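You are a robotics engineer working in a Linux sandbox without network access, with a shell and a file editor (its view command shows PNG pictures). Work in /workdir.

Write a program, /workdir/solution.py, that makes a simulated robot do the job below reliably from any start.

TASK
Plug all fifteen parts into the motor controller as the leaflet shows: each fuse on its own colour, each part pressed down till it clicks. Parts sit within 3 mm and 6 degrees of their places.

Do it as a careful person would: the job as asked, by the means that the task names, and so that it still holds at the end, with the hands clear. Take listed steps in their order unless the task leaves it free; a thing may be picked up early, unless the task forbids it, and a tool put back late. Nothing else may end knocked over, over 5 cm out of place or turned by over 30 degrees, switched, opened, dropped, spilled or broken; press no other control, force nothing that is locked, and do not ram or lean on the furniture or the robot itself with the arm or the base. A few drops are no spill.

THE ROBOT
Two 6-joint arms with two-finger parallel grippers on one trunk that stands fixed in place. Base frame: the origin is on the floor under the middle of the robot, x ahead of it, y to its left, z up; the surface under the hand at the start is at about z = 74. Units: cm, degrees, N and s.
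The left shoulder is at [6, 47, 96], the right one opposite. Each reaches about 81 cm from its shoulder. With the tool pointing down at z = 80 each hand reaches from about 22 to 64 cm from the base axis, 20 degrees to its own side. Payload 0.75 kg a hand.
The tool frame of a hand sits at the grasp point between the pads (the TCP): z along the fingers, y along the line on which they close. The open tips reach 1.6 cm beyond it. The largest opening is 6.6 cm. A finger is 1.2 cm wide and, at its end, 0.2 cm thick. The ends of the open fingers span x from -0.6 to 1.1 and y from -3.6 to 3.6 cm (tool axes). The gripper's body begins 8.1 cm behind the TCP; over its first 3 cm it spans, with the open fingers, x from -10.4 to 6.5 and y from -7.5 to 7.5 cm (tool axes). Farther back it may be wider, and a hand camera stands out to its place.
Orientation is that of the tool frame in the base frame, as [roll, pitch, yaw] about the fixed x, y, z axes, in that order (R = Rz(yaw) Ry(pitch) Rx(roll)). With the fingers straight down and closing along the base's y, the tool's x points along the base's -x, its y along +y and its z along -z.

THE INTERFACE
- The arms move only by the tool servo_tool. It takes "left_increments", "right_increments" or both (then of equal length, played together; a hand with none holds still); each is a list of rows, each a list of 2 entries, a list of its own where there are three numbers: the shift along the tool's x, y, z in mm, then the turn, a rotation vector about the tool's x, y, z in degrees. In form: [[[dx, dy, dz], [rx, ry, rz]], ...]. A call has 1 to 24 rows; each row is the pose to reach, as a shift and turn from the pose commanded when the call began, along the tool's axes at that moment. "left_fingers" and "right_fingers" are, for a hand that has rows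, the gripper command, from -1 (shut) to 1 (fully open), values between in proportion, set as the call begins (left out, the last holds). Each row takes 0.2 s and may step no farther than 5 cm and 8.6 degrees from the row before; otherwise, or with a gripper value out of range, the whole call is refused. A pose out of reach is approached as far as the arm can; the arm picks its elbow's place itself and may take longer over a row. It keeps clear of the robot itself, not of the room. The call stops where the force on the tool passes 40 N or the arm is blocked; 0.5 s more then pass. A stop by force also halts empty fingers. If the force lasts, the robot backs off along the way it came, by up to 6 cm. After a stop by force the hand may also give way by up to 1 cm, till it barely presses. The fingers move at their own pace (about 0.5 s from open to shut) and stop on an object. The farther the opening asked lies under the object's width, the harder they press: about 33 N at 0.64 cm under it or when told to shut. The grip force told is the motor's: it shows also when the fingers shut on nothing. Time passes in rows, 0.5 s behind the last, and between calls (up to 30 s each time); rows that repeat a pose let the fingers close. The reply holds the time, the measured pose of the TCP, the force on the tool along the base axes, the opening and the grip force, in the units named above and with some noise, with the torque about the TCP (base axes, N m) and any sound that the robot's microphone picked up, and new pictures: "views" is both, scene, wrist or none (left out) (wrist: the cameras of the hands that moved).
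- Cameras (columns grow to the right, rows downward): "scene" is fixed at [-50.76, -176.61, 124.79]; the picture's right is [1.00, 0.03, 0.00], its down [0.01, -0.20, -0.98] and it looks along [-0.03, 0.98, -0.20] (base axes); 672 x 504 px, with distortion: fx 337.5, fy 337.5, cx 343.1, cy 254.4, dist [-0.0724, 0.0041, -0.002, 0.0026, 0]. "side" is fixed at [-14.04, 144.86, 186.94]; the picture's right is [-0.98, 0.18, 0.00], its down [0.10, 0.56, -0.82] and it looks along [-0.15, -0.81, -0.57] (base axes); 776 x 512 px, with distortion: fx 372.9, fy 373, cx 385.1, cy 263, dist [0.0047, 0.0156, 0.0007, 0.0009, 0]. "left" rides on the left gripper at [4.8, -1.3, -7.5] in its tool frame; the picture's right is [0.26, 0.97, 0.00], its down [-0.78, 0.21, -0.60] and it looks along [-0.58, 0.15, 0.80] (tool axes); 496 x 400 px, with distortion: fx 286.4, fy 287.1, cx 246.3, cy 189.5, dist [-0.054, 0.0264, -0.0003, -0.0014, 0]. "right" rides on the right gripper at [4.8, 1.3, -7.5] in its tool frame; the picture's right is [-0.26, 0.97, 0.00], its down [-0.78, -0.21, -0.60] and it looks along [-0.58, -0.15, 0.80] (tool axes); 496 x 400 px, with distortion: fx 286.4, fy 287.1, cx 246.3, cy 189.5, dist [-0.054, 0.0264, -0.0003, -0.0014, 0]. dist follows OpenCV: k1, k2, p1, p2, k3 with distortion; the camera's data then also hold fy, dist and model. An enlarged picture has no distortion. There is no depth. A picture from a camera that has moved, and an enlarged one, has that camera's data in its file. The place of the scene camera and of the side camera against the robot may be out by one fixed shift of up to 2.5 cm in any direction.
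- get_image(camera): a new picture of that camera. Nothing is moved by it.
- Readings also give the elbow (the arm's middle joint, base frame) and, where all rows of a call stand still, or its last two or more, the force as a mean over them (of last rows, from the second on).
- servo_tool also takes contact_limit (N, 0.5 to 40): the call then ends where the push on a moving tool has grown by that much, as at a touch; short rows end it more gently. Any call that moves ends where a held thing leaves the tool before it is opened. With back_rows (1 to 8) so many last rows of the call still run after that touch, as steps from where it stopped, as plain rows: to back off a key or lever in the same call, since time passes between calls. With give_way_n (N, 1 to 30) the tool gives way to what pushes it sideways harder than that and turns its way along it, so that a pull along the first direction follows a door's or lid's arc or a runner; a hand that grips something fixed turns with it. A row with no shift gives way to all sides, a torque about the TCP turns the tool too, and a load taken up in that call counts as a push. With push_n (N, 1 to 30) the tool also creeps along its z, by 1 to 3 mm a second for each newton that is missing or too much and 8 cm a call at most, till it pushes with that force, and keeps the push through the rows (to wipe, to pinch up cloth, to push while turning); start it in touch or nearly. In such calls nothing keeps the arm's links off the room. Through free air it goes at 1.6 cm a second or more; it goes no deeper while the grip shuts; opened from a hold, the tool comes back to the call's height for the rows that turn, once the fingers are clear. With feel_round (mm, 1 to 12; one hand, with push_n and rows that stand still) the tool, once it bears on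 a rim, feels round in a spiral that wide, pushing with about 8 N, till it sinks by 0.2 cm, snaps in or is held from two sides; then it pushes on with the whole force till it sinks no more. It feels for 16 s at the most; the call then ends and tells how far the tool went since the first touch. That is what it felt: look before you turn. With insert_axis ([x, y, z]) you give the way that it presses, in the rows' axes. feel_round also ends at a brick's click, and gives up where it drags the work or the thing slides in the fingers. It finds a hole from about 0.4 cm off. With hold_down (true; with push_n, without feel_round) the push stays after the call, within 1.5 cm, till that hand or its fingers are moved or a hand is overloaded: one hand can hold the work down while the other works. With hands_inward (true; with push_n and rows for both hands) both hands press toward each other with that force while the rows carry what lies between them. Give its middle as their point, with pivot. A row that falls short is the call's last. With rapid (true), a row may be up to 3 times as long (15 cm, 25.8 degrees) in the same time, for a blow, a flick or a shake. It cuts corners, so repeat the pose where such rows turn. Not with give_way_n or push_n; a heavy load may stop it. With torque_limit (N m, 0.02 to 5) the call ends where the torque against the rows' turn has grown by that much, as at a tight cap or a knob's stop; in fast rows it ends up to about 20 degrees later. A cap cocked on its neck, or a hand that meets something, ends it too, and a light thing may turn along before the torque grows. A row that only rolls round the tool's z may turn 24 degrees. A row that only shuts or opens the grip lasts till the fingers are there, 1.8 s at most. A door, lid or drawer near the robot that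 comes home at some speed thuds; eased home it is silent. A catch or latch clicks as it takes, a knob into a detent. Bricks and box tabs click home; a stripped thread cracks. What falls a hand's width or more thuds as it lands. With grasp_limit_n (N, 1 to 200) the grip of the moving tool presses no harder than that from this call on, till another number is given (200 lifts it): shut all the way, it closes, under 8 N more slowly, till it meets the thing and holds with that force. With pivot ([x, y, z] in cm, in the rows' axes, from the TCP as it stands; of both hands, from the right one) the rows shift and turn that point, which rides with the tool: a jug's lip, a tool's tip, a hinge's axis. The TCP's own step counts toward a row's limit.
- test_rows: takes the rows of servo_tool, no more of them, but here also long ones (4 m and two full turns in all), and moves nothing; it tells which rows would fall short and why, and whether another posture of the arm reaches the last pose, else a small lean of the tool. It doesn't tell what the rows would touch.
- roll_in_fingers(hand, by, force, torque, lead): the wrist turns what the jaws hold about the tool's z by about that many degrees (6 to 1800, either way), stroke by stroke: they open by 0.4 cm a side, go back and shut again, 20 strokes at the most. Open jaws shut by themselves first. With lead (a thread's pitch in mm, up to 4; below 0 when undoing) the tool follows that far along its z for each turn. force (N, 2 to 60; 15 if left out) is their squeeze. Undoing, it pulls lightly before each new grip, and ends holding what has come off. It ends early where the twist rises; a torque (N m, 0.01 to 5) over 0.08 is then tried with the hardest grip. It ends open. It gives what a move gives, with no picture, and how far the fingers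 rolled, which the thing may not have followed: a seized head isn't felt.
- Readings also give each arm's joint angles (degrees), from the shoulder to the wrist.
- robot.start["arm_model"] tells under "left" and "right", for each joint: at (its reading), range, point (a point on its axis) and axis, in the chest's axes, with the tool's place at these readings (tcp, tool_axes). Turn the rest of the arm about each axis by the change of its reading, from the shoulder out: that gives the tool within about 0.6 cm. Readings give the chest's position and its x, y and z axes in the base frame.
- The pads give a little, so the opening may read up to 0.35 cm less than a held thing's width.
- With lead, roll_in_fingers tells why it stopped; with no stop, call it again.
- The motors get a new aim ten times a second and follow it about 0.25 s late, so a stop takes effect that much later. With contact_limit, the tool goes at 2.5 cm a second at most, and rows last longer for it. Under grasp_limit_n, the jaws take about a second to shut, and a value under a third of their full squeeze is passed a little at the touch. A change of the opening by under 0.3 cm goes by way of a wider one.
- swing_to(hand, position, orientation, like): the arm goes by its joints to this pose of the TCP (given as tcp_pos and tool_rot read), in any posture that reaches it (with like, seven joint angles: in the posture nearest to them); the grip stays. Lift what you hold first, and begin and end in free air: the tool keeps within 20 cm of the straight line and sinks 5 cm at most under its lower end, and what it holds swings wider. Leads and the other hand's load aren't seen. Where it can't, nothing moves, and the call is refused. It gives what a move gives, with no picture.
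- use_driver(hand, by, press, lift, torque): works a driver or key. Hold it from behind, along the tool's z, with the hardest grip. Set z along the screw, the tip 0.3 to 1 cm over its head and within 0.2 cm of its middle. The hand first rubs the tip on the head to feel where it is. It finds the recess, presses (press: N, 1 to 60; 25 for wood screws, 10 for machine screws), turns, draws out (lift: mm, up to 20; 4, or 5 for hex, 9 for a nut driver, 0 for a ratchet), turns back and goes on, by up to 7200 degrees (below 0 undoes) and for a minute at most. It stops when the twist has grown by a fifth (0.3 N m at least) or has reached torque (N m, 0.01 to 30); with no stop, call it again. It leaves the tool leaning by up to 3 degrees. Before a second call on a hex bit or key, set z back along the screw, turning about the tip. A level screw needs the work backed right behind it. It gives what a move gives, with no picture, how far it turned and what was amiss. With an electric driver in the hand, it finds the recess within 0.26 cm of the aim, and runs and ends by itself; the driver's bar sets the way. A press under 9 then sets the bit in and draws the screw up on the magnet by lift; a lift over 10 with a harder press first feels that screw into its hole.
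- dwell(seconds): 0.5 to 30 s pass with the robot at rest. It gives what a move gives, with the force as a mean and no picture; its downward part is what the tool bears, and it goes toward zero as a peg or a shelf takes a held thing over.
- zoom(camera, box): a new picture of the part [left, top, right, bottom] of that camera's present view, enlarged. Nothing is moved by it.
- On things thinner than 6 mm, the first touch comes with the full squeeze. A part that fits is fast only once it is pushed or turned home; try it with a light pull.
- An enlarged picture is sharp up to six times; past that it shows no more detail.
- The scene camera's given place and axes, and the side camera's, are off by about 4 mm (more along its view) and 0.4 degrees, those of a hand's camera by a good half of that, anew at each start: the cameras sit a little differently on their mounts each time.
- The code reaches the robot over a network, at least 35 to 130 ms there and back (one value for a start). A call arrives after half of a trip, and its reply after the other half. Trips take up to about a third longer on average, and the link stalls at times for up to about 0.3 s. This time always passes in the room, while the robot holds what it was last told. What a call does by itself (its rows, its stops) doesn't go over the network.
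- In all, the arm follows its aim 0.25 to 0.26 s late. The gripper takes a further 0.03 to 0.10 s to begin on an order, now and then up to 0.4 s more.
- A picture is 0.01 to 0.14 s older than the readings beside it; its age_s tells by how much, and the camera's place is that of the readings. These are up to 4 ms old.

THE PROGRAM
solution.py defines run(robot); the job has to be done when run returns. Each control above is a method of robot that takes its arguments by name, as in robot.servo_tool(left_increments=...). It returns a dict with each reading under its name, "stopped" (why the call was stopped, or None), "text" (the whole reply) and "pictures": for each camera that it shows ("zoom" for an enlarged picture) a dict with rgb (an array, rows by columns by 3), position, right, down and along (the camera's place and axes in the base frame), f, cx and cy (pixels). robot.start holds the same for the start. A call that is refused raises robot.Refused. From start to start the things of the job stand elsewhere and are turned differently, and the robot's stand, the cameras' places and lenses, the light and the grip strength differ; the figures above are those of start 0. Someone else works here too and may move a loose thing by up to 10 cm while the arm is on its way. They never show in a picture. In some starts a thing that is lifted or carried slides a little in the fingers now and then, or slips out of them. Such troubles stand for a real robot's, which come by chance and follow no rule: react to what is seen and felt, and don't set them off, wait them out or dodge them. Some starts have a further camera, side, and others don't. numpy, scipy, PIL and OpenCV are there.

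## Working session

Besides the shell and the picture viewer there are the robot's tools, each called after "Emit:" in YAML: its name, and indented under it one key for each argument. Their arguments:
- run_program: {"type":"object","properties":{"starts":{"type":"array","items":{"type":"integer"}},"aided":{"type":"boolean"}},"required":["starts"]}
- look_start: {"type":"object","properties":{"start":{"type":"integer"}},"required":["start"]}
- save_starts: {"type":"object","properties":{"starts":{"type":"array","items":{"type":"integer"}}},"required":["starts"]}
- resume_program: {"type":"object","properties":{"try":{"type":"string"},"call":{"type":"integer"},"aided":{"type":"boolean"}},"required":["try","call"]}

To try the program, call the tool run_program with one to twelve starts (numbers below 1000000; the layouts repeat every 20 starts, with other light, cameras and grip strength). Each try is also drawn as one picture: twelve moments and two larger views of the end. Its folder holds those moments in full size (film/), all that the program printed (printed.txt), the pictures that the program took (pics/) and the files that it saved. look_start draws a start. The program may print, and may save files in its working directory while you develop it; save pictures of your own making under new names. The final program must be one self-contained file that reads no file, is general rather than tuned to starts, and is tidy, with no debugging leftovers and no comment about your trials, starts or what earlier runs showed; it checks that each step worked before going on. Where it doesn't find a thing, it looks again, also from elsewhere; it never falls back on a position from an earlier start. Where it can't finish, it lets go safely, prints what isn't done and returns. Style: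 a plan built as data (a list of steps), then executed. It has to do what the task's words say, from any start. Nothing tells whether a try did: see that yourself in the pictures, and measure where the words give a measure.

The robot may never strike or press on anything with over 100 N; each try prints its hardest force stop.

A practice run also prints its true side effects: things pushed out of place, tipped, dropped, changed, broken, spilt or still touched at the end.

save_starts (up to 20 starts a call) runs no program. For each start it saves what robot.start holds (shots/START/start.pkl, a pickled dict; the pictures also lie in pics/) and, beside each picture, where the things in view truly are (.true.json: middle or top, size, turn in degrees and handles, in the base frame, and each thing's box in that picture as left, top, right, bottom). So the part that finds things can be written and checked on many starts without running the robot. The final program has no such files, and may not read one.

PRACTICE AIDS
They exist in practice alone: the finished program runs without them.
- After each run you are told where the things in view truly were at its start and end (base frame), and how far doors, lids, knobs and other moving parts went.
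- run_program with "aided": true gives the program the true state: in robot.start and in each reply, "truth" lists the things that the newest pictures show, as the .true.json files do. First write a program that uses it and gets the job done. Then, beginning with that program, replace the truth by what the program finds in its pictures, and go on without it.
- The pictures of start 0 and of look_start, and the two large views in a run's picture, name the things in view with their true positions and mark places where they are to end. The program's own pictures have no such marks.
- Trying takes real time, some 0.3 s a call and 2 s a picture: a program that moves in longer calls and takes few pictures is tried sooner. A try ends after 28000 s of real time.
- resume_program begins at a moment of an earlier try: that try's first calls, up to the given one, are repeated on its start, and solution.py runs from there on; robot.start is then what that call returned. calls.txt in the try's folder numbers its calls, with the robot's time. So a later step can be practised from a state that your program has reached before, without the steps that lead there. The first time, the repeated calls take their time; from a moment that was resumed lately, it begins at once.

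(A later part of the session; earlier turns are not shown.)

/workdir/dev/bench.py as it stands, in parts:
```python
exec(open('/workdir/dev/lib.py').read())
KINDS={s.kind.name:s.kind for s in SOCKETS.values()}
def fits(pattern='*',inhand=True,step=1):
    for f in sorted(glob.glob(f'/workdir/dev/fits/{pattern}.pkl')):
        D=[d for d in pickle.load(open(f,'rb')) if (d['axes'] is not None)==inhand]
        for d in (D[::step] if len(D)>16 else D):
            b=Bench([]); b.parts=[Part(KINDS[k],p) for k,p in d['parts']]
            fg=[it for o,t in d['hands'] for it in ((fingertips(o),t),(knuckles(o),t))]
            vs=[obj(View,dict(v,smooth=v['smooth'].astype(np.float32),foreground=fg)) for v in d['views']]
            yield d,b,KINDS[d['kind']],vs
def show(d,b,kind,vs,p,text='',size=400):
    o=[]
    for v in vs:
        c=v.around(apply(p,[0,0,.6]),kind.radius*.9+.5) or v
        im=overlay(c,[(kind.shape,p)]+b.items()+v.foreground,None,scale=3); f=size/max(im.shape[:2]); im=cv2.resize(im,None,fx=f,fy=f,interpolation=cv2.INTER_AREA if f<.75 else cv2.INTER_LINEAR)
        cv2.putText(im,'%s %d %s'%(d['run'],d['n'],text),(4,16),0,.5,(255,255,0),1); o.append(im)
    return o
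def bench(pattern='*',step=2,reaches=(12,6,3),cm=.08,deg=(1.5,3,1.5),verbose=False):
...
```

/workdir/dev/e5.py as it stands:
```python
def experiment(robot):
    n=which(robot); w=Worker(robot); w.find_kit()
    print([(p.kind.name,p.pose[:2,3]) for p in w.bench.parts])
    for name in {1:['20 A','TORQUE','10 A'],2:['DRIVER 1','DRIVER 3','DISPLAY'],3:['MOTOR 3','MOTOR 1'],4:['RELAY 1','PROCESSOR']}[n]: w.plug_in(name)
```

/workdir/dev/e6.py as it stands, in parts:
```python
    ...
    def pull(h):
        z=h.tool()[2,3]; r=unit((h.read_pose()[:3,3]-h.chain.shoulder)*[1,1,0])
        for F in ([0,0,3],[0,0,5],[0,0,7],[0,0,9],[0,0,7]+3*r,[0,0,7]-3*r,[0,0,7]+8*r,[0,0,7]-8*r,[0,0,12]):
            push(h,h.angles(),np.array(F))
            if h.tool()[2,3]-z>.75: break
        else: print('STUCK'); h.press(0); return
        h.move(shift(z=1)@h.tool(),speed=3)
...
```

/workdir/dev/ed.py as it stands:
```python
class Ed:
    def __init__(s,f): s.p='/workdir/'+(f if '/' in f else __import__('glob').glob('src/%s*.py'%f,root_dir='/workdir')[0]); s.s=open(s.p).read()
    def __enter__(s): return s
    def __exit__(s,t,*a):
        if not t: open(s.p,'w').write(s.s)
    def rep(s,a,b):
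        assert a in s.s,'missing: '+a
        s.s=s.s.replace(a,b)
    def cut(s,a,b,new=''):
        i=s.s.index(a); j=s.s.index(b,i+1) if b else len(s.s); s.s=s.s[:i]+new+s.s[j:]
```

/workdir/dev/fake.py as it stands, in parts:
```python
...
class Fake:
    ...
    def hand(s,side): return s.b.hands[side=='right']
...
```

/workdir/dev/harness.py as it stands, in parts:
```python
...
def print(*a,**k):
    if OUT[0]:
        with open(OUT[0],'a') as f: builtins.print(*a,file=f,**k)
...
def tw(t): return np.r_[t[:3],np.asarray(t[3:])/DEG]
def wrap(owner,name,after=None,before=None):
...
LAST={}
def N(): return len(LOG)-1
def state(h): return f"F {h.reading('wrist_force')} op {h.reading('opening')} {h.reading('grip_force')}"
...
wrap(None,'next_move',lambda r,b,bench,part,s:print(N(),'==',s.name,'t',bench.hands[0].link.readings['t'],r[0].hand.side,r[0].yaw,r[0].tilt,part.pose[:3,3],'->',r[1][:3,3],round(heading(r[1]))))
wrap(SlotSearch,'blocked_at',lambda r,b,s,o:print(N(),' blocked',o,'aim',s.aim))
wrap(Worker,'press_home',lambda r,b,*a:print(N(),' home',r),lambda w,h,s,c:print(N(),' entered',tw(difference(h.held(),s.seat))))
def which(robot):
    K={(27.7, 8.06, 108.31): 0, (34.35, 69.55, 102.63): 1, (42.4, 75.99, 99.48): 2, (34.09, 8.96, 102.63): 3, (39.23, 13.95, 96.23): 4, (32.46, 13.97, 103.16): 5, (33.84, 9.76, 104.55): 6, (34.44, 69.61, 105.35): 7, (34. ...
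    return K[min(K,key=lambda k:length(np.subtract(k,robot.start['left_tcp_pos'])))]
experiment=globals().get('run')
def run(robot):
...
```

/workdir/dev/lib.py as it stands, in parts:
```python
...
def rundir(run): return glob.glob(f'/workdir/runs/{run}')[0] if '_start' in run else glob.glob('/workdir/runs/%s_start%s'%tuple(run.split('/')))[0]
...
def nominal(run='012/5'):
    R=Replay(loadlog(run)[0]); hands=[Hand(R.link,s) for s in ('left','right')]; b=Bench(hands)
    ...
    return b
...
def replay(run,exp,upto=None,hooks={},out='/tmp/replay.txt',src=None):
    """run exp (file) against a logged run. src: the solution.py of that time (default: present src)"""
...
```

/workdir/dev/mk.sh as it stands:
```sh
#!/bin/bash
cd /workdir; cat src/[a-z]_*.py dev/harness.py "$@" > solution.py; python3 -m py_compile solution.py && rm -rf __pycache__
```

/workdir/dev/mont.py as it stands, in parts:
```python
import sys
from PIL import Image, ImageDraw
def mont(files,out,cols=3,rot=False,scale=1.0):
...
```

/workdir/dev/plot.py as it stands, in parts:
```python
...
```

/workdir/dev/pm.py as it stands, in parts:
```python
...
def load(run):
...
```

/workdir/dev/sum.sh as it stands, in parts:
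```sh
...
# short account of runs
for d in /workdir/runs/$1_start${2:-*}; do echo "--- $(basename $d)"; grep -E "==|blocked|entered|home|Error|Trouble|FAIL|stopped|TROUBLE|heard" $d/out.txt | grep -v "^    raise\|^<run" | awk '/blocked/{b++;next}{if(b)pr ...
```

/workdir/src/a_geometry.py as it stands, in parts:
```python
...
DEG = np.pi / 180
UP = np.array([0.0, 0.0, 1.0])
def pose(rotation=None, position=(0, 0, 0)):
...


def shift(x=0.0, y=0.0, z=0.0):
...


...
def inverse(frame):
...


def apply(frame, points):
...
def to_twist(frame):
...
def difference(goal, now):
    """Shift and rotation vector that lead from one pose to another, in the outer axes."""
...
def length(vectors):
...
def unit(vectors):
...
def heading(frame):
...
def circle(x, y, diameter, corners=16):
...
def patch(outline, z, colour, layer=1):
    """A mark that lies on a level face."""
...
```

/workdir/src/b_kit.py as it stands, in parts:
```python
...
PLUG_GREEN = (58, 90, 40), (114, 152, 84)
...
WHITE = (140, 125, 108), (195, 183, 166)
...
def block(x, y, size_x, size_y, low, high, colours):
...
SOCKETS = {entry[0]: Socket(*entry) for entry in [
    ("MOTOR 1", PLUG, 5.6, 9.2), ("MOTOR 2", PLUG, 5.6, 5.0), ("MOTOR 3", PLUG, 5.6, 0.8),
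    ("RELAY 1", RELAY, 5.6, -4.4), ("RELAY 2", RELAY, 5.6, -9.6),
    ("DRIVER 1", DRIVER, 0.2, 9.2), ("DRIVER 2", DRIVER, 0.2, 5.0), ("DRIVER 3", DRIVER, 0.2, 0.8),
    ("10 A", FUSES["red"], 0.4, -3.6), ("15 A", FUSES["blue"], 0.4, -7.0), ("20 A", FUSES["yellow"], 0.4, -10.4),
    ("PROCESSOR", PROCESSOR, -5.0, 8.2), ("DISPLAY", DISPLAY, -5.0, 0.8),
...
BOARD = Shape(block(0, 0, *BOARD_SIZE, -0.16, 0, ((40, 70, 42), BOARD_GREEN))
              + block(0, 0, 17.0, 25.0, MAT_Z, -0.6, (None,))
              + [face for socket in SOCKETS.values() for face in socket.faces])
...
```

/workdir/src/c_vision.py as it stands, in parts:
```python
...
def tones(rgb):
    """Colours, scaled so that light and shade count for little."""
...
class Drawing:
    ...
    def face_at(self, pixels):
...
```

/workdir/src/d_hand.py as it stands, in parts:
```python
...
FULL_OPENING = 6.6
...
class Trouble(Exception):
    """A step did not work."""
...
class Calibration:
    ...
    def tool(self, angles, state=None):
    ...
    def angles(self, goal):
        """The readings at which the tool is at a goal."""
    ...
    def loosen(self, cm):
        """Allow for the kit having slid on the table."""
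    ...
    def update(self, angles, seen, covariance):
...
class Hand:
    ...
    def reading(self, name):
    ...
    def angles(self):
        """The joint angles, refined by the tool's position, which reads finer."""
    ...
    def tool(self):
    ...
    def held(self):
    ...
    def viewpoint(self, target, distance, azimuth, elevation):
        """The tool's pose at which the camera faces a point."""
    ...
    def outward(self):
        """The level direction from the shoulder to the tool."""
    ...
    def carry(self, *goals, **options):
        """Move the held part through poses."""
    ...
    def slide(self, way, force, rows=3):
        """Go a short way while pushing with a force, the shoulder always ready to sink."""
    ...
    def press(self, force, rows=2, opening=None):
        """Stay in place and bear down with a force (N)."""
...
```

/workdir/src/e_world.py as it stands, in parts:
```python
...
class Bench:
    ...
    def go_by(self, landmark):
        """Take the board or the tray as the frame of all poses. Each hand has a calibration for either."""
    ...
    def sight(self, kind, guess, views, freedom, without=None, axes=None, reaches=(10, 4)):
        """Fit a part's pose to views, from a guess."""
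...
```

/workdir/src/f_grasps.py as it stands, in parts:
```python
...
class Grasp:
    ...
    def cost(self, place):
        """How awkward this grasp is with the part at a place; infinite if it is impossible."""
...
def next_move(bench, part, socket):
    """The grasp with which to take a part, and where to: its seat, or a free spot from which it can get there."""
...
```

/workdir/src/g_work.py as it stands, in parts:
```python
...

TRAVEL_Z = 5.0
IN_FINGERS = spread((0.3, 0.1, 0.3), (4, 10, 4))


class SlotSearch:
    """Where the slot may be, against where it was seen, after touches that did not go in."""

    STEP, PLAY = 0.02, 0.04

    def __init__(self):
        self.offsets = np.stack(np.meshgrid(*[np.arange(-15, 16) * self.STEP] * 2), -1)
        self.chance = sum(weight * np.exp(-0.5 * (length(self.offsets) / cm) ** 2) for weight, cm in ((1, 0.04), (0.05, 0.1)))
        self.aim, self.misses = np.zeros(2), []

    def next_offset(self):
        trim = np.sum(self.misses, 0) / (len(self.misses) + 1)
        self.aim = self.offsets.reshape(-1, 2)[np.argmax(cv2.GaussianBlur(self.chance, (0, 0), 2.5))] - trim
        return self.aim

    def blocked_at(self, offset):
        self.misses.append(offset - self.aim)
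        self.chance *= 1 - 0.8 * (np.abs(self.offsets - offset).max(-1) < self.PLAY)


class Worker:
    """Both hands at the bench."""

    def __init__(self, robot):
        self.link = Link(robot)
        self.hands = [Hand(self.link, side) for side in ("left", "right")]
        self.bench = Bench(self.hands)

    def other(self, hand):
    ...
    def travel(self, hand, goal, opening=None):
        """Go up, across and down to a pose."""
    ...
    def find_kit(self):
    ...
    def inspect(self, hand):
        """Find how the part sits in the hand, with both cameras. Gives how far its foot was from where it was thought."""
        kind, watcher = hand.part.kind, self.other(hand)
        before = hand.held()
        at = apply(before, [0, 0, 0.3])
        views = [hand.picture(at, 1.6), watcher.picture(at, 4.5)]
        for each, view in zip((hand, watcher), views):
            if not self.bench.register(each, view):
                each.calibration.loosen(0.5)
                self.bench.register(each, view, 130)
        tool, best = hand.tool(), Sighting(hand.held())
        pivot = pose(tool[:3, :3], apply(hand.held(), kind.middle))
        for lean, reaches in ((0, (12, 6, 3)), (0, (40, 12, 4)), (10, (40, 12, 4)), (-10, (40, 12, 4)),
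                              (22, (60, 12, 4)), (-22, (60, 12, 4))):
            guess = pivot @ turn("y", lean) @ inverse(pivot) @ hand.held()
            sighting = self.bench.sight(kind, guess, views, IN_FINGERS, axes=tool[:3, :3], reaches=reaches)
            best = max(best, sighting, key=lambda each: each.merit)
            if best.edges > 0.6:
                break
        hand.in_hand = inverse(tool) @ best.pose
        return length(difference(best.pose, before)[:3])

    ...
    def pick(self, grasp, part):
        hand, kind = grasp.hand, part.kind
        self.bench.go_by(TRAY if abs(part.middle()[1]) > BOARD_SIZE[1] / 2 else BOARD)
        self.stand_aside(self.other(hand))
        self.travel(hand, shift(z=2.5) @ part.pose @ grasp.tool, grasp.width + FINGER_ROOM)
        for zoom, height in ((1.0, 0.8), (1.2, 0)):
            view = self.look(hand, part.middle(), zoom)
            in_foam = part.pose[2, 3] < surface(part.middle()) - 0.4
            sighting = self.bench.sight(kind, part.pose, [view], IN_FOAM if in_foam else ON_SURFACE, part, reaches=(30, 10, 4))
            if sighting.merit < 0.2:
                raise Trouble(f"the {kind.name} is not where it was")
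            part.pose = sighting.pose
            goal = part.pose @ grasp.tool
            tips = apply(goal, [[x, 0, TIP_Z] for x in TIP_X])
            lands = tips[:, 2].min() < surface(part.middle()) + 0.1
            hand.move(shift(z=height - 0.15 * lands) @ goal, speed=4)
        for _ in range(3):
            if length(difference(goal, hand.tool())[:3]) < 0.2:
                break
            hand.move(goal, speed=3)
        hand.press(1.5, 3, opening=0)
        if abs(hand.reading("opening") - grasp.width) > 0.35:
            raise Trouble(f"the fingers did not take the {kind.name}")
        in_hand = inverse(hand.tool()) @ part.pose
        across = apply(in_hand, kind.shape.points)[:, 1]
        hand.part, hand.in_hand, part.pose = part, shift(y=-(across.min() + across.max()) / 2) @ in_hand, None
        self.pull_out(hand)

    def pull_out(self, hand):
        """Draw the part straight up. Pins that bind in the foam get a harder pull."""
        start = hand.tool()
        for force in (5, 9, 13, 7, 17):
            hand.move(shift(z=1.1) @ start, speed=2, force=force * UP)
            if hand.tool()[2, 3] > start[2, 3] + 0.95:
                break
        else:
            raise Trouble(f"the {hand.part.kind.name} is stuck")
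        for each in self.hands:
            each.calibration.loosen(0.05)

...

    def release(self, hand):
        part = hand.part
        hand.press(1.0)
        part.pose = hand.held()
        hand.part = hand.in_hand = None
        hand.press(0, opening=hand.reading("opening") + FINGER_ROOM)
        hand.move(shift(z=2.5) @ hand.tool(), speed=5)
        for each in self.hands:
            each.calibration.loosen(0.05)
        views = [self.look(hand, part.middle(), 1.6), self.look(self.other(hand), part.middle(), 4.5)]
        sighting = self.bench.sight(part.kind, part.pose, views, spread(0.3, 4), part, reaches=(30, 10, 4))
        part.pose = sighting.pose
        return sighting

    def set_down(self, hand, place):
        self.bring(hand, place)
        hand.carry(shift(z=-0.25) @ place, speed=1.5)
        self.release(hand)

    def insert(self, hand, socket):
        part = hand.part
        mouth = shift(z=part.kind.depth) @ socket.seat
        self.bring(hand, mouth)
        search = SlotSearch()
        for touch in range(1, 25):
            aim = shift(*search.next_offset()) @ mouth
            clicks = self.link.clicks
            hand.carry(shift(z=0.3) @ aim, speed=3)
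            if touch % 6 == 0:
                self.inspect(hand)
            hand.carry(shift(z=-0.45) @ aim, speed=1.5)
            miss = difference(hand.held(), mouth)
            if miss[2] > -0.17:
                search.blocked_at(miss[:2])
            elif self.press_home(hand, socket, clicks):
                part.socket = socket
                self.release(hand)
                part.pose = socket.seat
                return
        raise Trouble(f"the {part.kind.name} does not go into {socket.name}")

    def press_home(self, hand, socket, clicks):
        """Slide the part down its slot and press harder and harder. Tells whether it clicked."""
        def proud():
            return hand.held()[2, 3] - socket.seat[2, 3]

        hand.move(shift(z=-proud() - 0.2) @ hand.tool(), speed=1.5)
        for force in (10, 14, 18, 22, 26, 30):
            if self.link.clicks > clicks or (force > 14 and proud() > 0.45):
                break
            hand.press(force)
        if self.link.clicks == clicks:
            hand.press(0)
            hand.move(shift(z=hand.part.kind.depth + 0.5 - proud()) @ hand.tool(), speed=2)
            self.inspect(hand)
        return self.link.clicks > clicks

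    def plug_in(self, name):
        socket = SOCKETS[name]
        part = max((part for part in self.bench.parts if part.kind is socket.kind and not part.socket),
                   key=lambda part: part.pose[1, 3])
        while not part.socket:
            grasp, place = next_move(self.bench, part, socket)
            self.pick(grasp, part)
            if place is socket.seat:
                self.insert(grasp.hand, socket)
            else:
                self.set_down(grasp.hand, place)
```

```bash
cd /workdir && python3 - <<'EOF'
import sys; sys.path.insert(0,'dev')
from ed import Ed
with Ed('c') as e:
    e.rep('''        steps = self.colours[other] - self.colours[own]
        keep = (self.face_at(pixels - 1.6 * normals) == own) & (behind < 1.0001) & (length(steps) > 12)
''','''        steps = tones(self.colours[other]) - tones(self.colours[own])
        keep = (self.face_at(pixels - 1.6 * normals) == own) & (behind < 1.0001) & (length(steps) > 0.6)
''')
    e.rep("np.minimum(length(steps) / 70, 1)","np.minimum(length(steps) / 2.5, 1)")
    e.rep("small = cv2.GaussianBlur(self.view.smooth, (0, 0), 2.0)[::2, ::2]","small = tones(cv2.GaussianBlur(self.view.smooth, (0, 0), 2.0)[::2, ::2])")
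    e.rep("length(slopes)[..., None] + 6)","length(slopes)[..., None] + 0.2)")
    e.rep('''        profile = np.mean([cv2.remap(self.view.smooth, (lines + side * sideways).astype(np.float32), None,
                                     cv2.INTER_LINEAR, borderMode=cv2.BORDER_REPLICATE)
                           for side in (-1.5, 0, 1.5)], 0)
''','''        profile = tones(np.mean([cv2.remap(self.view.smooth, (lines + side * sideways).astype(np.float32), None,
                                           cv2.INTER_LINEAR, borderMode=cv2.BORDER_REPLICATE)
                                 for side in (-1.5, 0, 1.5)], 0))
''')
    e.rep("(length(wide) + 1), 0, 1) ** 4","(length(wide) + 0.04), 0, 1) ** 4")
    e.rep("(before + after - 4)","(before + after - 0.15)")
with Ed('b') as e:
    e.rep('''block(0, 0, 0.58, 1.55, 0, 0.8, PLUG_GREEN),
''','''block(0, 0, 0.58, 1.55, 0, 0.8, PLUG_GREEN)
            + [face for y in (-0.75, -0.25, 0.25, 0.75) for face in patch(circle(0, y, 0.38, 6), 2.43, WHITE[1])],
''')
EOF
cat > /tmp/b2.py <<'EOF'
exec(open('/workdir/dev/bench.py').read())
bench('*_3',verbose=True)
ims=[]
for d,b,kind,vs in fits('*_3'):
    if (d['run'],d['n']) in [('020/3',44),('020/3',50)] or len(ims)<4 and d['n']>60:
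        s=b.sight(kind,d['guess'],vs,IN_FINGERS,axes=d['axes'],reaches=(12,6,3)); ims+=show(d,b,kind,vs,s.pose,'%.2f'%s.edges)
mont(ims,'/tmp/m.png',4)
EOF
python3 /tmp/b2.py
```

```text
015/3 41 terminal plug 0.65 [0.65 0.65 0.65 0.65 0.65] [0.01 0.   0.   0.   0.03] [0.06 0.   0.06 0.03 0.08] [ 0.59  0.4  30.25]
015/3 44 terminal plug 0.69 [0.68 0.69 0.68 0.68 0.69] [0.01 0.02 0.01 0.01 0.  ] [0.09 0.07 0.09 0.06 0.  ] [ 0.06 -0.43 30.05]
015/3 47 terminal plug 0.70 [0.7 0.7 0.7 0.7 0.7] [0.01 0.01 0.   0.01 0.01] [0.1  0.03 0.   0.03 0.01] [ 1.59 -8.   31.42]
015/3 50 terminal plug 0.66 [0.66 0.66 0.66 0.65 0.66] [0.05 0.   0.04 0.02 0.05] [0.26 0.   0.1  0.02 0.16] [ 0.29  0.22 30.72]
015/3 68 terminal plug 0.74 [0.73 0.73 0.73 0.73 0.74] [0.01 0.   0.01 0.   0.  ] [0.02 0.03 0.03 0.02 0.  ] [ 0.59 -0.65 -2.21]
015/3 71 terminal plug 0.65 [0.65 0.65 0.64 0.65 0.65] [0.   0.35 0.01 0.36 0.  ] [0.02 0.82 0.01 0.82 0.  ] [-0.19  0.06 -0.57]
015/3 84 terminal plug 0.60 [0.6 0.6 0.6 0.6 0.6] [0.01 0.   0.02 0.03 0.  ] [0.08 0.   0.1  0.05 0.05] [0.89 1.99 1.11]
015/3 92 terminal plug 0.58 [0.59 0.59 0.59 0.58 0.58] [0.02 0.01 0.01 0.01 0.  ] [0.05 0.05 0.05 0.05 0.  ] [-0.91 -2.58 -1.1 ]
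015/3 105 terminal plug 0.63 [0.63 0.63 0.63 0.63 0.63] [0.   0.   0.01 0.   0.02] [0.02 0.02 0.03 0.   0.07] [0.35 0.29 0.43]
015/3 119 terminal plug 0.65 [0.65 0.65 0.65 0.65 0.66] [0.02 0.03 0.   0.03 0.03] [0.02 0.05 0.   0.04 0.03] [-0.1   0.1   0.69]
015/3 133 terminal plug 0.61 [0.61 0.61 0.61 0.61 0.61] [0.01 0.   0.   0.03 0.01] [0.01 0.   0.03 0.09 0.03] [0.42 0.94 0.94]
015/3 141 terminal plug 0.62 [0.61 0.62 0.62 0.62 0.61] [0.02 0.01 0.   0.   0.01] [0.04 0.04 0.   0.03 0.15] [0.77 0.49 1.01]
020/3 41 terminal plug 0.67 [0.67 0.67 0.67 0.67 0.67] [0. 0. 0. 0. 0.] [0.02 0.   0.02 0.02 0.02] [-1.69 -0.19 29.17]
020/3 44 terminal plug 0.66 [0.66 0.66 0.66 0.65 0.66] [0.   0.01 0.   0.01 0.  ] [0.02 0.03 0.   0.08 0.01] [-0.12 -0.3  30.28]
020/3 47 terminal plug 0.68 [0.68 0.67 0.68 0.68 0.68] [0.   0.   0.01 0.   0.  ] [0.05 0.07 0.05 0.02 0.  ] [ 1.04 -8.01 28.67]
020/3 50 terminal plug 0.64 [0.64 0.64 0.64 0.64 0.64] [0.   0.   0.01 0.   0.  ] [0.03 0.01 0.03 0.03 0.  ] [-0.28 -0.6  30.32]
  plug      n=16 edges 0.65 min 0.58 | mm mean 0.02 >0.5:  0% | deg mean 0.06 >2.5:  0%
```

View /tmp/m.png

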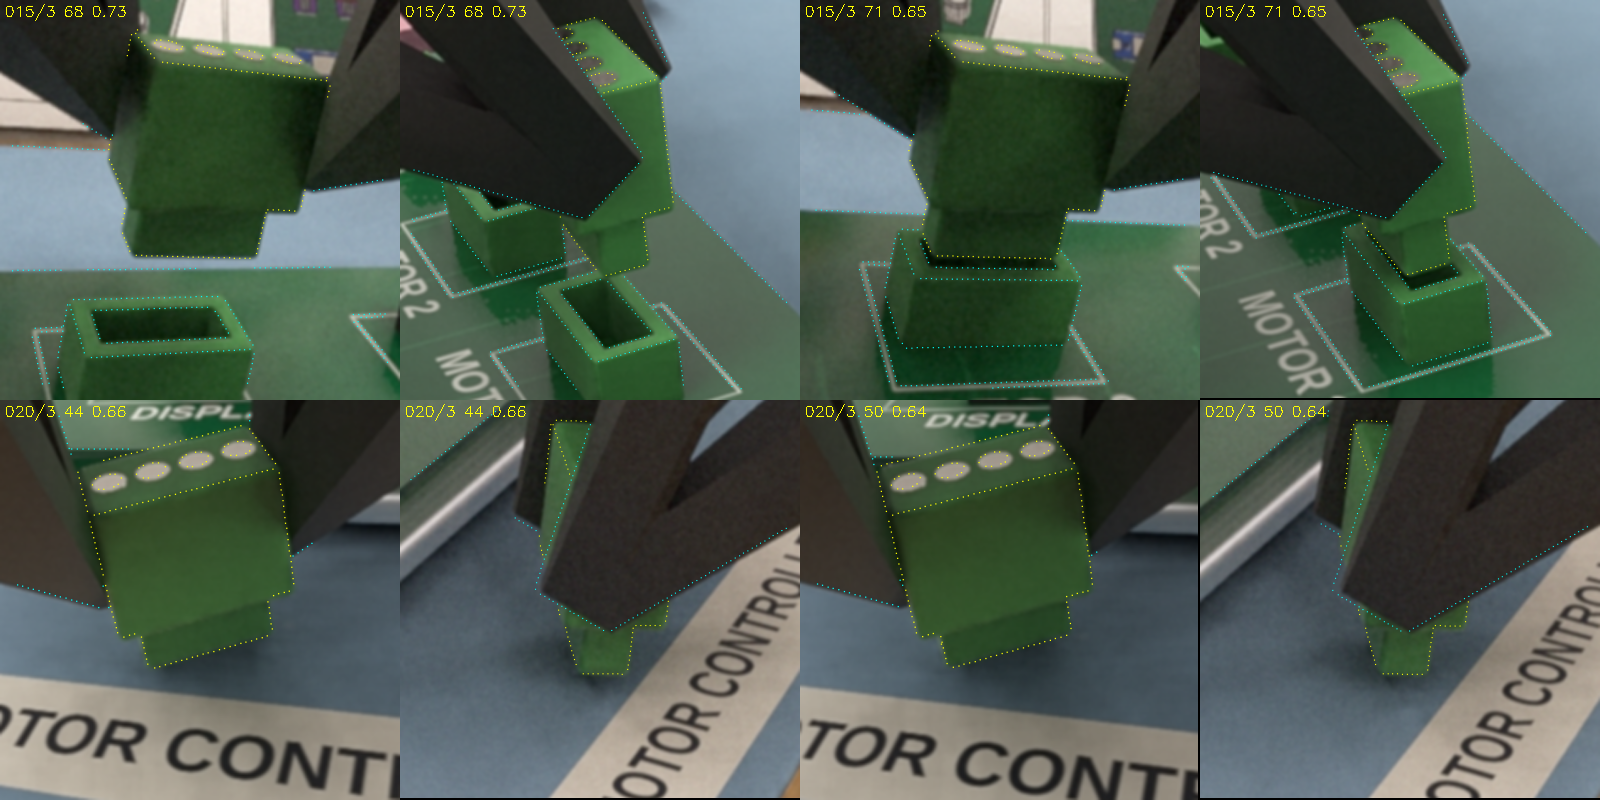

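```bash
cd /workdir && cat dev/t_find.py; cat > /tmp/b3.py <<'EOF'
exec(open('/workdir/dev/lib.py').read())
import re
for run in sys.argv[1:]:
    exp='dev/e9.py' if run.startswith('020') else 'dev/e5.py'
    out='/tmp/rp_%s.txt'%run.replace('/','_')
    replay(run,exp,out=out,upto=48)
    for f in (rundir(run)+'/out.txt',out):
        s=[(int(l.split()[0]),float(l.split()[3])) for l in open(f) if ' reg ' in l]
        print(' '.join('%.2f'%b for a,b in s if a<=48))
EOF
export OMP_NUM_THREADS=1 OPENBLAS_NUM_THREADS=1; (python3 /tmp/b3.py 020/1 020/2 > /tmp/c1.txt 2>&1 &); python3 /tmp/b3.py 020/3 020/4; python3 -c "
exec(open('/workdir/dev/bench.py').read()); bench()"; cat /tmp/c1.txt
```

```text
exec(open('/workdir/dev/lib.py').read())
N=nominal()
for r in ('014/5','014/6','014/7','013/1','013/2','013/4'):
    V,b=views_of(r,False,29); V={i:v for i,s,v,sc in V}; t=time.time(); o=[]
    for views in ([V[14],V[16]],[V[27],V[29]]):
        for kind in sorted(dict.fromkeys(s.kind for s in SOCKETS.values()),key=lambda k:-k.radius):
            while sum(p.kind is kind for p in b.parts)<sum(s.kind is kind for s in SOCKETS.values()):
                m=b.find(kind,views)
                if m.merit>.25: b.parts.append(Part(kind,m.pose)); o.append('%s %.2f %.1f'%(kind.name[:3],m.merit,min(length((m.pose-p.pose)[:2,3])*10 for p in N.parts if p.kind is kind)))
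                else:
                    if m.merit>-1: o.append('NO %s %.2f'%(kind.name[:3],m.merit))
                    break
    print(r,len(b.parts),round(time.time()-t,1),'; '.join(o))
020/3 diverged at 46: servo_tool vs zoom
0.77 0.73 0.78 0.76 0.84 0.78 0.83 0.77 0.79 0.78 0.83 0.80 0.86 0.73 0.76 0.95 0.81 0.95 0.84 0.94
0.77 0.85 0.81 0.76 0.89 0.88 0.82 0.90 0.83 0.84 0.94 0.92 0.98 0.97 0.71 0.90 0.66 0.91
020/4 end
0.78 0.74 0.79 0.72 0.83 0.83 0.76 0.70 0.78 0.78 0.80 0.78 0.91 0.89 0.86 0.85 0.86 0.84
0.77 0.85 0.83 0.80 0.89 0.91 0.74 0.84 0.74 0.81 0.89 0.83 0.97 0.95 0.88 0.73 0.84 0.71
  fuse      n=27 edges 0.67 min 0.59 | mm mean 0.05 >0.5:  0% | deg mean 0.27 >2.5:  0%
  knob      n= 2 edges 0.70 min 0.69 | mm mean 0.03 >0.5:  0% | deg mean 0.61 >2.5:  0%
  driver    n=22 edges 0.60 min 0.51 | mm mean 0.03 >0.5:  0% | deg mean 0.13 >2.5:  0%
  display   n= 2 edges 0.63 min 0.62 | mm mean 0.01 >0.5:  0% | deg mean 0.02 >2.5:  0%
  plug      n=16 edges 0.65 min 0.59 | mm mean 0.03 >0.5:  1% | deg mean 0.18 >2.5:  1%
  relay     n=22 edges 0.63 min 0.61 | mm mean 0.03 >0.5:  0% | deg mean 0.07 >2.5:  0%
020/1 diverged at 39: servo_tool vs servo_tool
0.81 0.72 0.77 0.75 0.84 0.76 0.81 0.72 0.78 0.83 0.81 0.79 0.85 0.93 0.86 0.86 0.85 0.86 0.85 0.86
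0.81 0.86 0.81 0.78 0.92 0.90 0.83 0.89 0.81 0.86 0.90 0.90 0.97 0.98
020/2 end
0.84 0.74 0.80 0.71 0.84 0.83 0.79 0.75 0.80 0.79 0.82 0.82 0.73 0.71 0.90 0.75 0.90 0.72 0.88 0.73
0.80 0.87 0.82 0.81 0.91 0.93 0.78 0.86 0.75 0.84 0.90 0.88 0.90 0.83 0.87 0.80 0.88 0.76 0.87 0.76
```

```bash
cd /workdir && export OMP_NUM_THREADS=1 OPENBLAS_NUM_THREADS=1; python3 dev/t_find.py
```

```text
014/5 15 3.5 rel 0.68 0.6; rel 0.68 1.0; dis 0.56 1.4; dri 0.42 0.5; dri 0.40 0.4; dri 0.45 0.5; NO ter 0.04; kno 0.58 0.2; pro 0.66 0.8; ter 0.85 0.4; ter 0.84 0.6; ter 0.90 0.4; red 0.91 0.3; blu 0.68 0.3; yel 0.70 0.4; kno 0.77 0.2
014/6 15 3.3 rel 0.69 0.8; rel 0.65 0.3; dis 0.63 0.4; dri 0.53 0.4; dri 0.44 0.3; dri 0.58 0.3; NO ter -0.09; NO yel -0.80; kno 0.56 0.7; NO kno -0.13; pro 0.61 0.8; ter 0.83 0.4; ter 0.85 0.3; ter 0.89 0.4; red 0.78 0.4; blu 0.48 0.4; yel 0.55 0.7; kno 0.66 0.4
014/7 15 3.1 rel 0.68 0.5; rel 0.70 0.8; dis 0.66 1.0; dri 0.53 0.5; dri 0.49 0.4; dri 0.61 0.4; NO yel -0.47; kno 0.60 0.7; pro 0.66 0.7; ter 0.83 0.4; ter 0.84 0.5; ter 0.88 0.4; red 0.88 0.3; blu 0.65 0.3; yel 0.66 0.7; kno 0.70 0.2
013/1 15 3.1 rel 0.70 0.7; rel 0.69 0.5; dis 0.71 1.0; dri 0.41 0.8; dri 0.49 0.9; dri 0.33 1.0; NO ter -0.46; NO yel -0.58; kno 0.79 1.2; pro 0.65 0.6; ter 0.90 0.3; ter 0.90 0.7; ter 0.93 0.5; red 0.89 0.4; blu 0.66 0.7; yel 0.71 1.4; kno 0.62 0.6
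013/2 14 3.1 rel 0.74 0.8; rel 0.70 0.3; dis 0.71 1.3; dri 0.41 1.0; dri 0.46 0.9; dri 0.39 1.3; NO ter -0.35; kno 0.86 0.9; NO kno -0.46; pro 0.59 0.7; ter 0.89 1.1; ter 0.87 0.3; ter 0.91 0.5; red 0.78 0.5; NO blu -0.19; yel 0.61 1.7; kno 0.60 0.8
013/4 15 3.1 rel 0.66 0.4; rel 0.71 0.7; dis 0.77 1.0; dri 0.49 0.6; dri 0.43 0.9; dri 0.40 1.0; NO ter -0.65; NO yel -0.36; kno 0.84 1.3; pro 0.53 0.7; ter 0.88 0.5; ter 0.85 0.8; ter 0.89 0.5; red 0.67 0.7; blu 0.38 1.6; yel 0.45 1.9; kno 0.54 0.7
```

```bash
cd /workdir && cat > dev/routes.py <<'EOF'
exec(open('/workdir/dev/lib.py').read())
b=nominal()
for s in SOCKETS.values():
    p=max((p for p in b.parts if p.kind is s.kind and not p.socket),key=lambda p:p.pose[1,3]); t=time.time()
    while not p.socket:
        g,place=next_move(b,p,s); h=g.hand
        print('%-9s'%s.name,h.side[0],g.yaw,g.tilt,p.pose[:2,3],'->',place[:2,3],round(heading(place)),'cost %.1f %.1f'%(g.cost(p.pose),g.cost(place)),np.round(h.calibration.angles(p.pose@g.tool)/DEG),np.round(h.calibration.angles(place@g.tool)/DEG),'%.1fs'%(time.time()-t))
        p.pose=place
        if place is s.seat: p.socket=s
EOF
python3 dev/routes.py
```

```text
MOTOR 1   r 0 30 [  8.  -16.8] -> [-11.   0.] 0 cost 0.6 0.2 [ 32.  56.  58. -24.  42.  47.] [ 59.  54.  64. -34.  51.  78.] 1.2s
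MOTOR 1   l 0 40 [-11.   0.] -> [5.6 9.2] 0 cost 0.9 2.1 [ 62.  54.  66. -48.  50.  92.] [ 43.  59.  54. -40.  43.  67.] 1.3s
MOTOR 2   r 0 25 [  8.  -22.1] -> [-11.   0.] 0 cost 0.0 0.2 [ 27.  53.  64. -16.  42.  37.] [ 58.  55.  60. -26.  54.  71.] 1.6s
MOTOR 2   l 0 45 [-11.   0.] -> [5.6 5. ] 0 cost 1.5 7.5 [ 64.  55.  69. -57.  49. 100.] [ 47.  66.  41. -44.  47.  70.] 1.8s
MOTOR 3   r 30 50 [  8.  -27.4] -> [5.6 0.8] 0 cost 6.1 7.4 [  14.   44.   95.  124.   14. -135.] [ 44.  63.  52. -34.  20.  41.] 0.1s
RELAY 1   l 180 20 [-6.  25.5] -> [-11.   0.] 90 cost 0.1 0.3 [  24.   52.   64.    8.   83. -158.] [ 47.  55.  57.  17.  54. -51.] 1.1s
RELAY 1   r 0 45 [-11.   0.] -> [ 5.6 -4.4] 0 cost 1.2 5.9 [ 40.  48.  81.  64.  37. -98.] [ 46.  64.  43. -44.  47.  70.] 1.2s
RELAY 2   l 0 30 [-6. 18.] -> [-11.   0.] 0 cost 0.1 0.3 [ 42.  36.  97. -42.  30.  75.] [ 59.  55.  60. -32.  54.  76.] 1.1s
RELAY 2   r 0 35 [-11.   0.] -> [ 5.6 -9.6] 0 cost 0.3 1.2 [ 60.  52.  67. -41.  50.  85.] [ 41.  58.  53. -31.  46.  58.] 1.2s
DRIVER 1  l 0 25 [ 1.  27.4] -> [0.2 9.2] 0 cost 0.0 0.2 [ 26.  39.  92. -23.  28.  44.] [ 43.  55.  57. -22.  51.  55.] 0.1s
DRIVER 2  l 0 35 [ 1.  22.1] -> [0.2 5. ] 0 cost 0.6 1.6 [ 34.  41.  93. -50.  24.  76.] [ 49.  59.  53. -35.  49.  67.] 0.1s
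DRIVER 3  l 0 45 [ 1.  16.8] -> [0.2 0.8] 0 cost 1.3 6.7 [ 41.  45.  89. -74.  29. 104.] [ 53.  66.  44. -47.  51.  78.] 0.1s
10 A      r 0 35 [  1.  -22.1] -> [ 0.4 -3.6] 0 cost 0.7 1.9 [ 33.  40.  94. -51.  24.  76.] [ 49.  60.  51. -34.  50.  66.] 0.1s
15 A      r 0 25 [  1.  -27.4] -> [ 0.4 -7. ] 0 cost 0.1 0.8 [ 25.  38.  93. -22.  28.  43.] [ 44.  57.  51. -21.  54.  54.] 0.1s
20 A      r 0 25 [  1.  -16.8] -> [  0.4 -10.4] 0 cost 0.0 0.0 [ 36.  46.  76. -23.  39.  51.] [ 41.  52.  63. -22.  48.  54.] 0.1s
PROCESSOR r 0 25 [ -6.   -23.75] -> [-11.   0.] 0 cost 0.3 0.2 [ 34.  32. 106. -34.  25.  63.] [ 58.  54.  61. -26.  53.  72.] 3.1s
PROCESSOR l 0 30 [-11.   0.] -> [-5.   8.2] 0 cost 0.4 0.1 [ 60.  56.  61. -33.  52.  78.] [ 49.  48.  74. -34.  43.  71.] 3.2s
DISPLAY   l 0 35 [ 8. 25.] -> [-5.   0.8] 0 cost 0.4 1.9 [ 26.  48.  77. -35.  27.  54.] [ 55.  59.  52. -36.  53.  73.] 0.1s
SPEED     l 315 35 [ 8.  17.5] -> [-5. -5.] 0 cost 0.3 1.8 [ 24.  53.  67.  25.  29. -39.] [51. 59. 51. -6. 35. 10.] 0.3s
TORQUE    r 0 25 [ -6.  -16.8] -> [-5.  -9.8] 0 cost 0.0 0.0 [ 41.  38.  93. -30.  33.  64.] [ 46.  45.  76. -26.  44.  62.] 0.3s
```

```bash
cd /workdir && grep -c SlotSearch src/g_work.py && python3 - <<'EOF'
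import sys; sys.path.insert(0,'dev')
from ed import Ed
with Ed('g') as e:
    e.cut('class SlotSearch','class Worker')
    e.rep('''        for each, view in zip((hand, watcher), views):
            if not self''','''        for each, view in zip((hand, watcher), views):
            each.calibration.loosen(0.03)
            if not self''')
    e.rep("if best.edges > 0.6:","if best.edges > 0.52:")
    e.rep("        self.pull_out(hand)\n","        self.pull_out(hand, shift(z=1.1) @ hand.held())\n")
    e.cut("    def pull_out","    def release",'''    def pull_out(self, hand, goal):
        """Draw the part straight up to a pose. Pins that bind get a harder pull."""
        for force in (4, 9, 13, 7, 17, 21):
            hand.carry(goal, speed=2, force=force * UP)
            if hand.held()[2, 3] > goal[2, 3] - 0.15:
                break
        else:
            raise Trouble(f"the {hand.part.kind.name} is stuck")
        for each in self.hands:
            each.calibration.loosen(0.05)

    def bring(self, hand, place):
        """Take the part to above a place, where the other hand's camera sees it too."""
        watcher = self.other(hand)
        self.bench.go_by(BOARD)
        self.travel(hand, shift(z=1.2) @ place @ inverse(hand.in_hand))
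        self.travel(watcher, watcher.viewpoint(apply(place, UP / 2), 25, -watcher.sign * 68, 28), FULL_OPENING)
        self.inspect(hand)

    def hover(self, hand, place):
        """Hold the part just above a place and a little short of it, till the pictures agree with the readings."""
        for _ in range(4):
            hand.carry(shift(*(0.55 * UP - 0.2 * hand.outward())) @ place, speed=3)
            if self.inspect(hand) < 0.2:
                break

''')
    e.rep('''        self.bring(hand, place)
        hand.carry(shift(z=-0.25)''','''        self.bring(hand, place)
        self.hover(hand, place)
        hand.carry(shift(z=-0.25)''')
    e.cut("    def insert","    def plug_in",'''    def insert(self, hand, socket):
        part = hand.part
        mouth = shift(z=part.kind.depth) @ socket.seat
        self.bring(hand, mouth)
        for _ in range(10):
            self.hover(hand, mouth)
            clicks = self.link.clicks
            if self.enter(hand, mouth) and self.press_home(hand, socket.seat, clicks):
                part.socket = socket
                self.release(hand)
                part.pose = socket.seat
                return
            self.pull_out(hand, shift(z=mouth[2, 3] + 0.4 - hand.held()[2, 3]) @ hand.held())
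        raise Trouble(f"the {part.kind.name} does not go into {socket.name}")

    def enter(self, hand, mouth):
        """Land the part lightly on its socket and stroke it across the slot. Tells whether it has dropped in."""
        hand.carry(shift(*(-0.1 * UP - 0.08 * hand.outward())) @ mouth, speed=1.5)
        if length(difference(mouth, hand.held())[:2]) > 0.28:
            return False
        stroke, push, rows = np.zeros(3), np.zeros(3), 1
        for _ in range(5):
            hand.slide(stroke, push - LIGHT_TOUCH * UP, rows)
            self.inspect(hand)
            way = difference(mouth, hand.held())[:3]
            off, sunk = length(way[:2]), way[2]
            if sunk > 0.25 or off > 0.32:
                return off < 0.2
            if sunk > 0.08 and off < 0.1:
                break
            along = unit(way * [1, 1, 0])
            stroke, push, rows = (off + 0.06) * along, 1.5 * along, 3
        return off < 0.12

    def press_home(self, hand, seat, clicks):
        """Press harder and harder while the part stays straight. Tells whether it clicked."""
        for force in (6, 10, 14, 18, 22, 26, 30):
            hand.press(force)
            if self.link.clicks > clicks:
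                return True
            self.inspect(hand)
            way = difference(seat, hand.held())
            if length(way[:2]) > 0.2 or length(way[3:]) > 10 * DEG:
                break
        hand.press(0)
        return False

''')
    e.rep("TRAVEL_Z = 5.0\n","TRAVEL_Z = 5.0\nLIGHT_TOUCH = 2.5\n")
with Ed('dev/harness.py') as e:
    e.cut("wrap(SlotSearch","def which",'''def rel(h,p):
    o=h.outward(); v=difference(h.held(),p); return 'mm %s rot %s'%(np.round(np.array([o,np.cross(UP,o),UP])@v[:3]*10,1),np.round(v[3:]/DEG,1))
wrap(Hand,'slide',lambda r,b,h,w,f,*a,**k:print(N(),'  slide',h.side[0],w,'went',tw(difference(h.tool(),b)),state(h)),lambda h,*a,**k:h.tool())
wrap(Worker,'bring',None,lambda w,h,p:LAST.update(place=p))
wrap(Worker,'inspect',lambda r,b,w,h:print(N(),' > seen',rel(h,LAST['place']),'slip',np.round(tw(difference(h.in_hand,b))*[10,10,10,1,1,1],1)),lambda w,h:h.in_hand)
wrap(Worker,'enter',lambda r,b,w,h,m:print(N(),' entered',r,rel(h,m)))
wrap(Worker,'press_home',lambda r,b,w,h,s,c:print(N(),' home',r,rel(h,s),h.reading('wrist_force')[2]))
wrap(Worker,'release',lambda r,b,w,h:print(N(),' released %.2f'%r.merit,tw(to_twist(r.pose))))
''')
EOF
cat > dev/sum.sh <<'EOF'
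#!/bin/bash
# short account of runs
for d in /workdir/runs/$1_start${2:-*}; do echo "--- $(basename $d)"; grep -E "==|entered|home|released|Error|Trouble|FAIL|stopped|TROUBLE|thud" $d/out.txt | grep -v "^    raise\|^<run" | awk '{if($0~/==/)printf "\n"; s=$0; gsub(/ +/," ",s); gsub(/\[ /,"[",s); printf "%s; ",substr(s,1,110)}END{print ""}'; done
EOF
cat > dev/e5.py <<'EOF'
def experiment(robot):
    n=which(robot); w=Worker(robot); w.find_kit()
    print([(p.kind.name,p.pose[:2,3]) for p in w.bench.parts])
    for name in {1:['10 A','15 A','20 A','SPEED','TORQUE'],2:['DRIVER 1','DRIVER 2','DRIVER 3','DISPLAY'],3:['MOTOR 1','MOTOR 2','MOTOR 3'],4:['RELAY 1','RELAY 2','PROCESSOR']}[(n-1)%4+1]: w.plug_in(name)
EOF
export OMP_NUM_THREADS=1; time python3 dev/fake.py dev/e5.py 2; grep -E "==|entered|home|released" /tmp/fake.txt | head -20; dev/mk.sh dev/e5.py
```

```text
2
30 == DRIVER 1 t 34.0 left 0 25 [ 0.93 27.38 -1.17] -> [0.2  9.2  0.06] 0
48  entered True mm [-1.8  0.2 -5.1] rot [ 0.1 -0.5 -0.6]
52  home True mm [-4.1 -0.  -2.7] rot [ 0.7  0.5 -0.1] 0.1
57  released 0.85 [-0.14  9.46 -0.02  1.05  1.12  0.15]
57 == DRIVER 2 t 57.00000000000001 left 0 35 [ 0.92 22.11 -1.16] -> [0.2  5.   0.06] 0
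76  entered False mm [-2.   0.3 -5.5] rot [ 0.2 -0.1 -0.5]
84  entered False mm [-1.8  0.9 -5.4] rot [ 0.2 -0.3 -0.4]
92  entered True mm [-1.8  0.7 -5.4] rot [ 0.1 -0.4 -0.5]
96  home True mm [-4.3  0.1 -4.1] rot [ 0.3  0.3 -0.3] 0.1
101  released 0.84 [-0.13  5.3  -0.16  0.88  0.86  0.11]
101 == DRIVER 3 t 91.60000000000007 left 0 25 [ 0.96 16.82 -1.17] -> [-11.     0.    -1.42] -90
122  released 0.92 [-11.08  -0.03  -1.5   -0.26  -0.29 -90.25]
122 == DRIVER 3 t 115.2000000000001 left 0 45 [-11.08  -0.03  -1.5 ] -> [0.2  0.8  0.06] 0
142  entered False mm [-2.1  0.9 -6. ] rot [ 0.4 -0.1 -0.5]
150  entered True mm [-2.   0.2 -5.8] rot [ 0.4 -0.  -0.6]
154  home False mm [-2.1 -0.1  1.8] rot [ 0.2  0.  -0.5] 0.1
162  entered False mm [-2.   0.3 -5.9] rot [ 0.4 -0.1 -0.4]
170  entered False mm [-1.9  0.9 -5.9] rot [ 0.4 -0.3 -0.4]
178  entered False mm [-1.9  0.6 -5.8] rot [ 0.4 -0.1 -0.5]
186  entered False mm [-2.1  0.8 -6. ] rot [ 0.4 -0.1 -0.3]Traceback (most recent call last):
  File "/workdir/dev/fake.py", line 32, in <module>
    experiment(Spy(F))
    ~~~~~~~~~~^^^^^^^^
  File "<string>", line 4, in experiment
  File "/workdir/src/g_work.py", line 241, in plug_in
    self.insert(grasp.hand, socket)
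    ~~~~~~~~~~~^^^^^^^^^^^^^^^^^^^^
  File "/workdir/src/g_work.py", line 199, in insert
    raise Trouble(f"the {part.kind.name} does not go into {socket.name}")
Trouble: the driver does not go into DRIVER 3

real	0m22.940s
user	0m21.857s
sys	0m0.598s
```

```bash
cd /workdir && python3 - <<'EOF'
import sys,pickle; sys.path.insert(0,'dev')
from ed import Ed
K={}
for i in range(20):
    s=pickle.load(open(f'shots/{i}/start.pkl','rb')); K[tuple(s['left_tcp_pos'])+tuple(s['right_tcp_pos'])]=i
with Ed('dev/harness.py') as e:
    e.cut("    K={","experiment=globals","    K=%r\n    return K[min(K,key=lambda k:length(np.subtract(k,list(robot.start['left_tcp_pos'])+list(robot.start['right_tcp_pos']))))]\n"%K)
EOF
dev/mk.sh dev/e5.py
```

```text
(no output)
```

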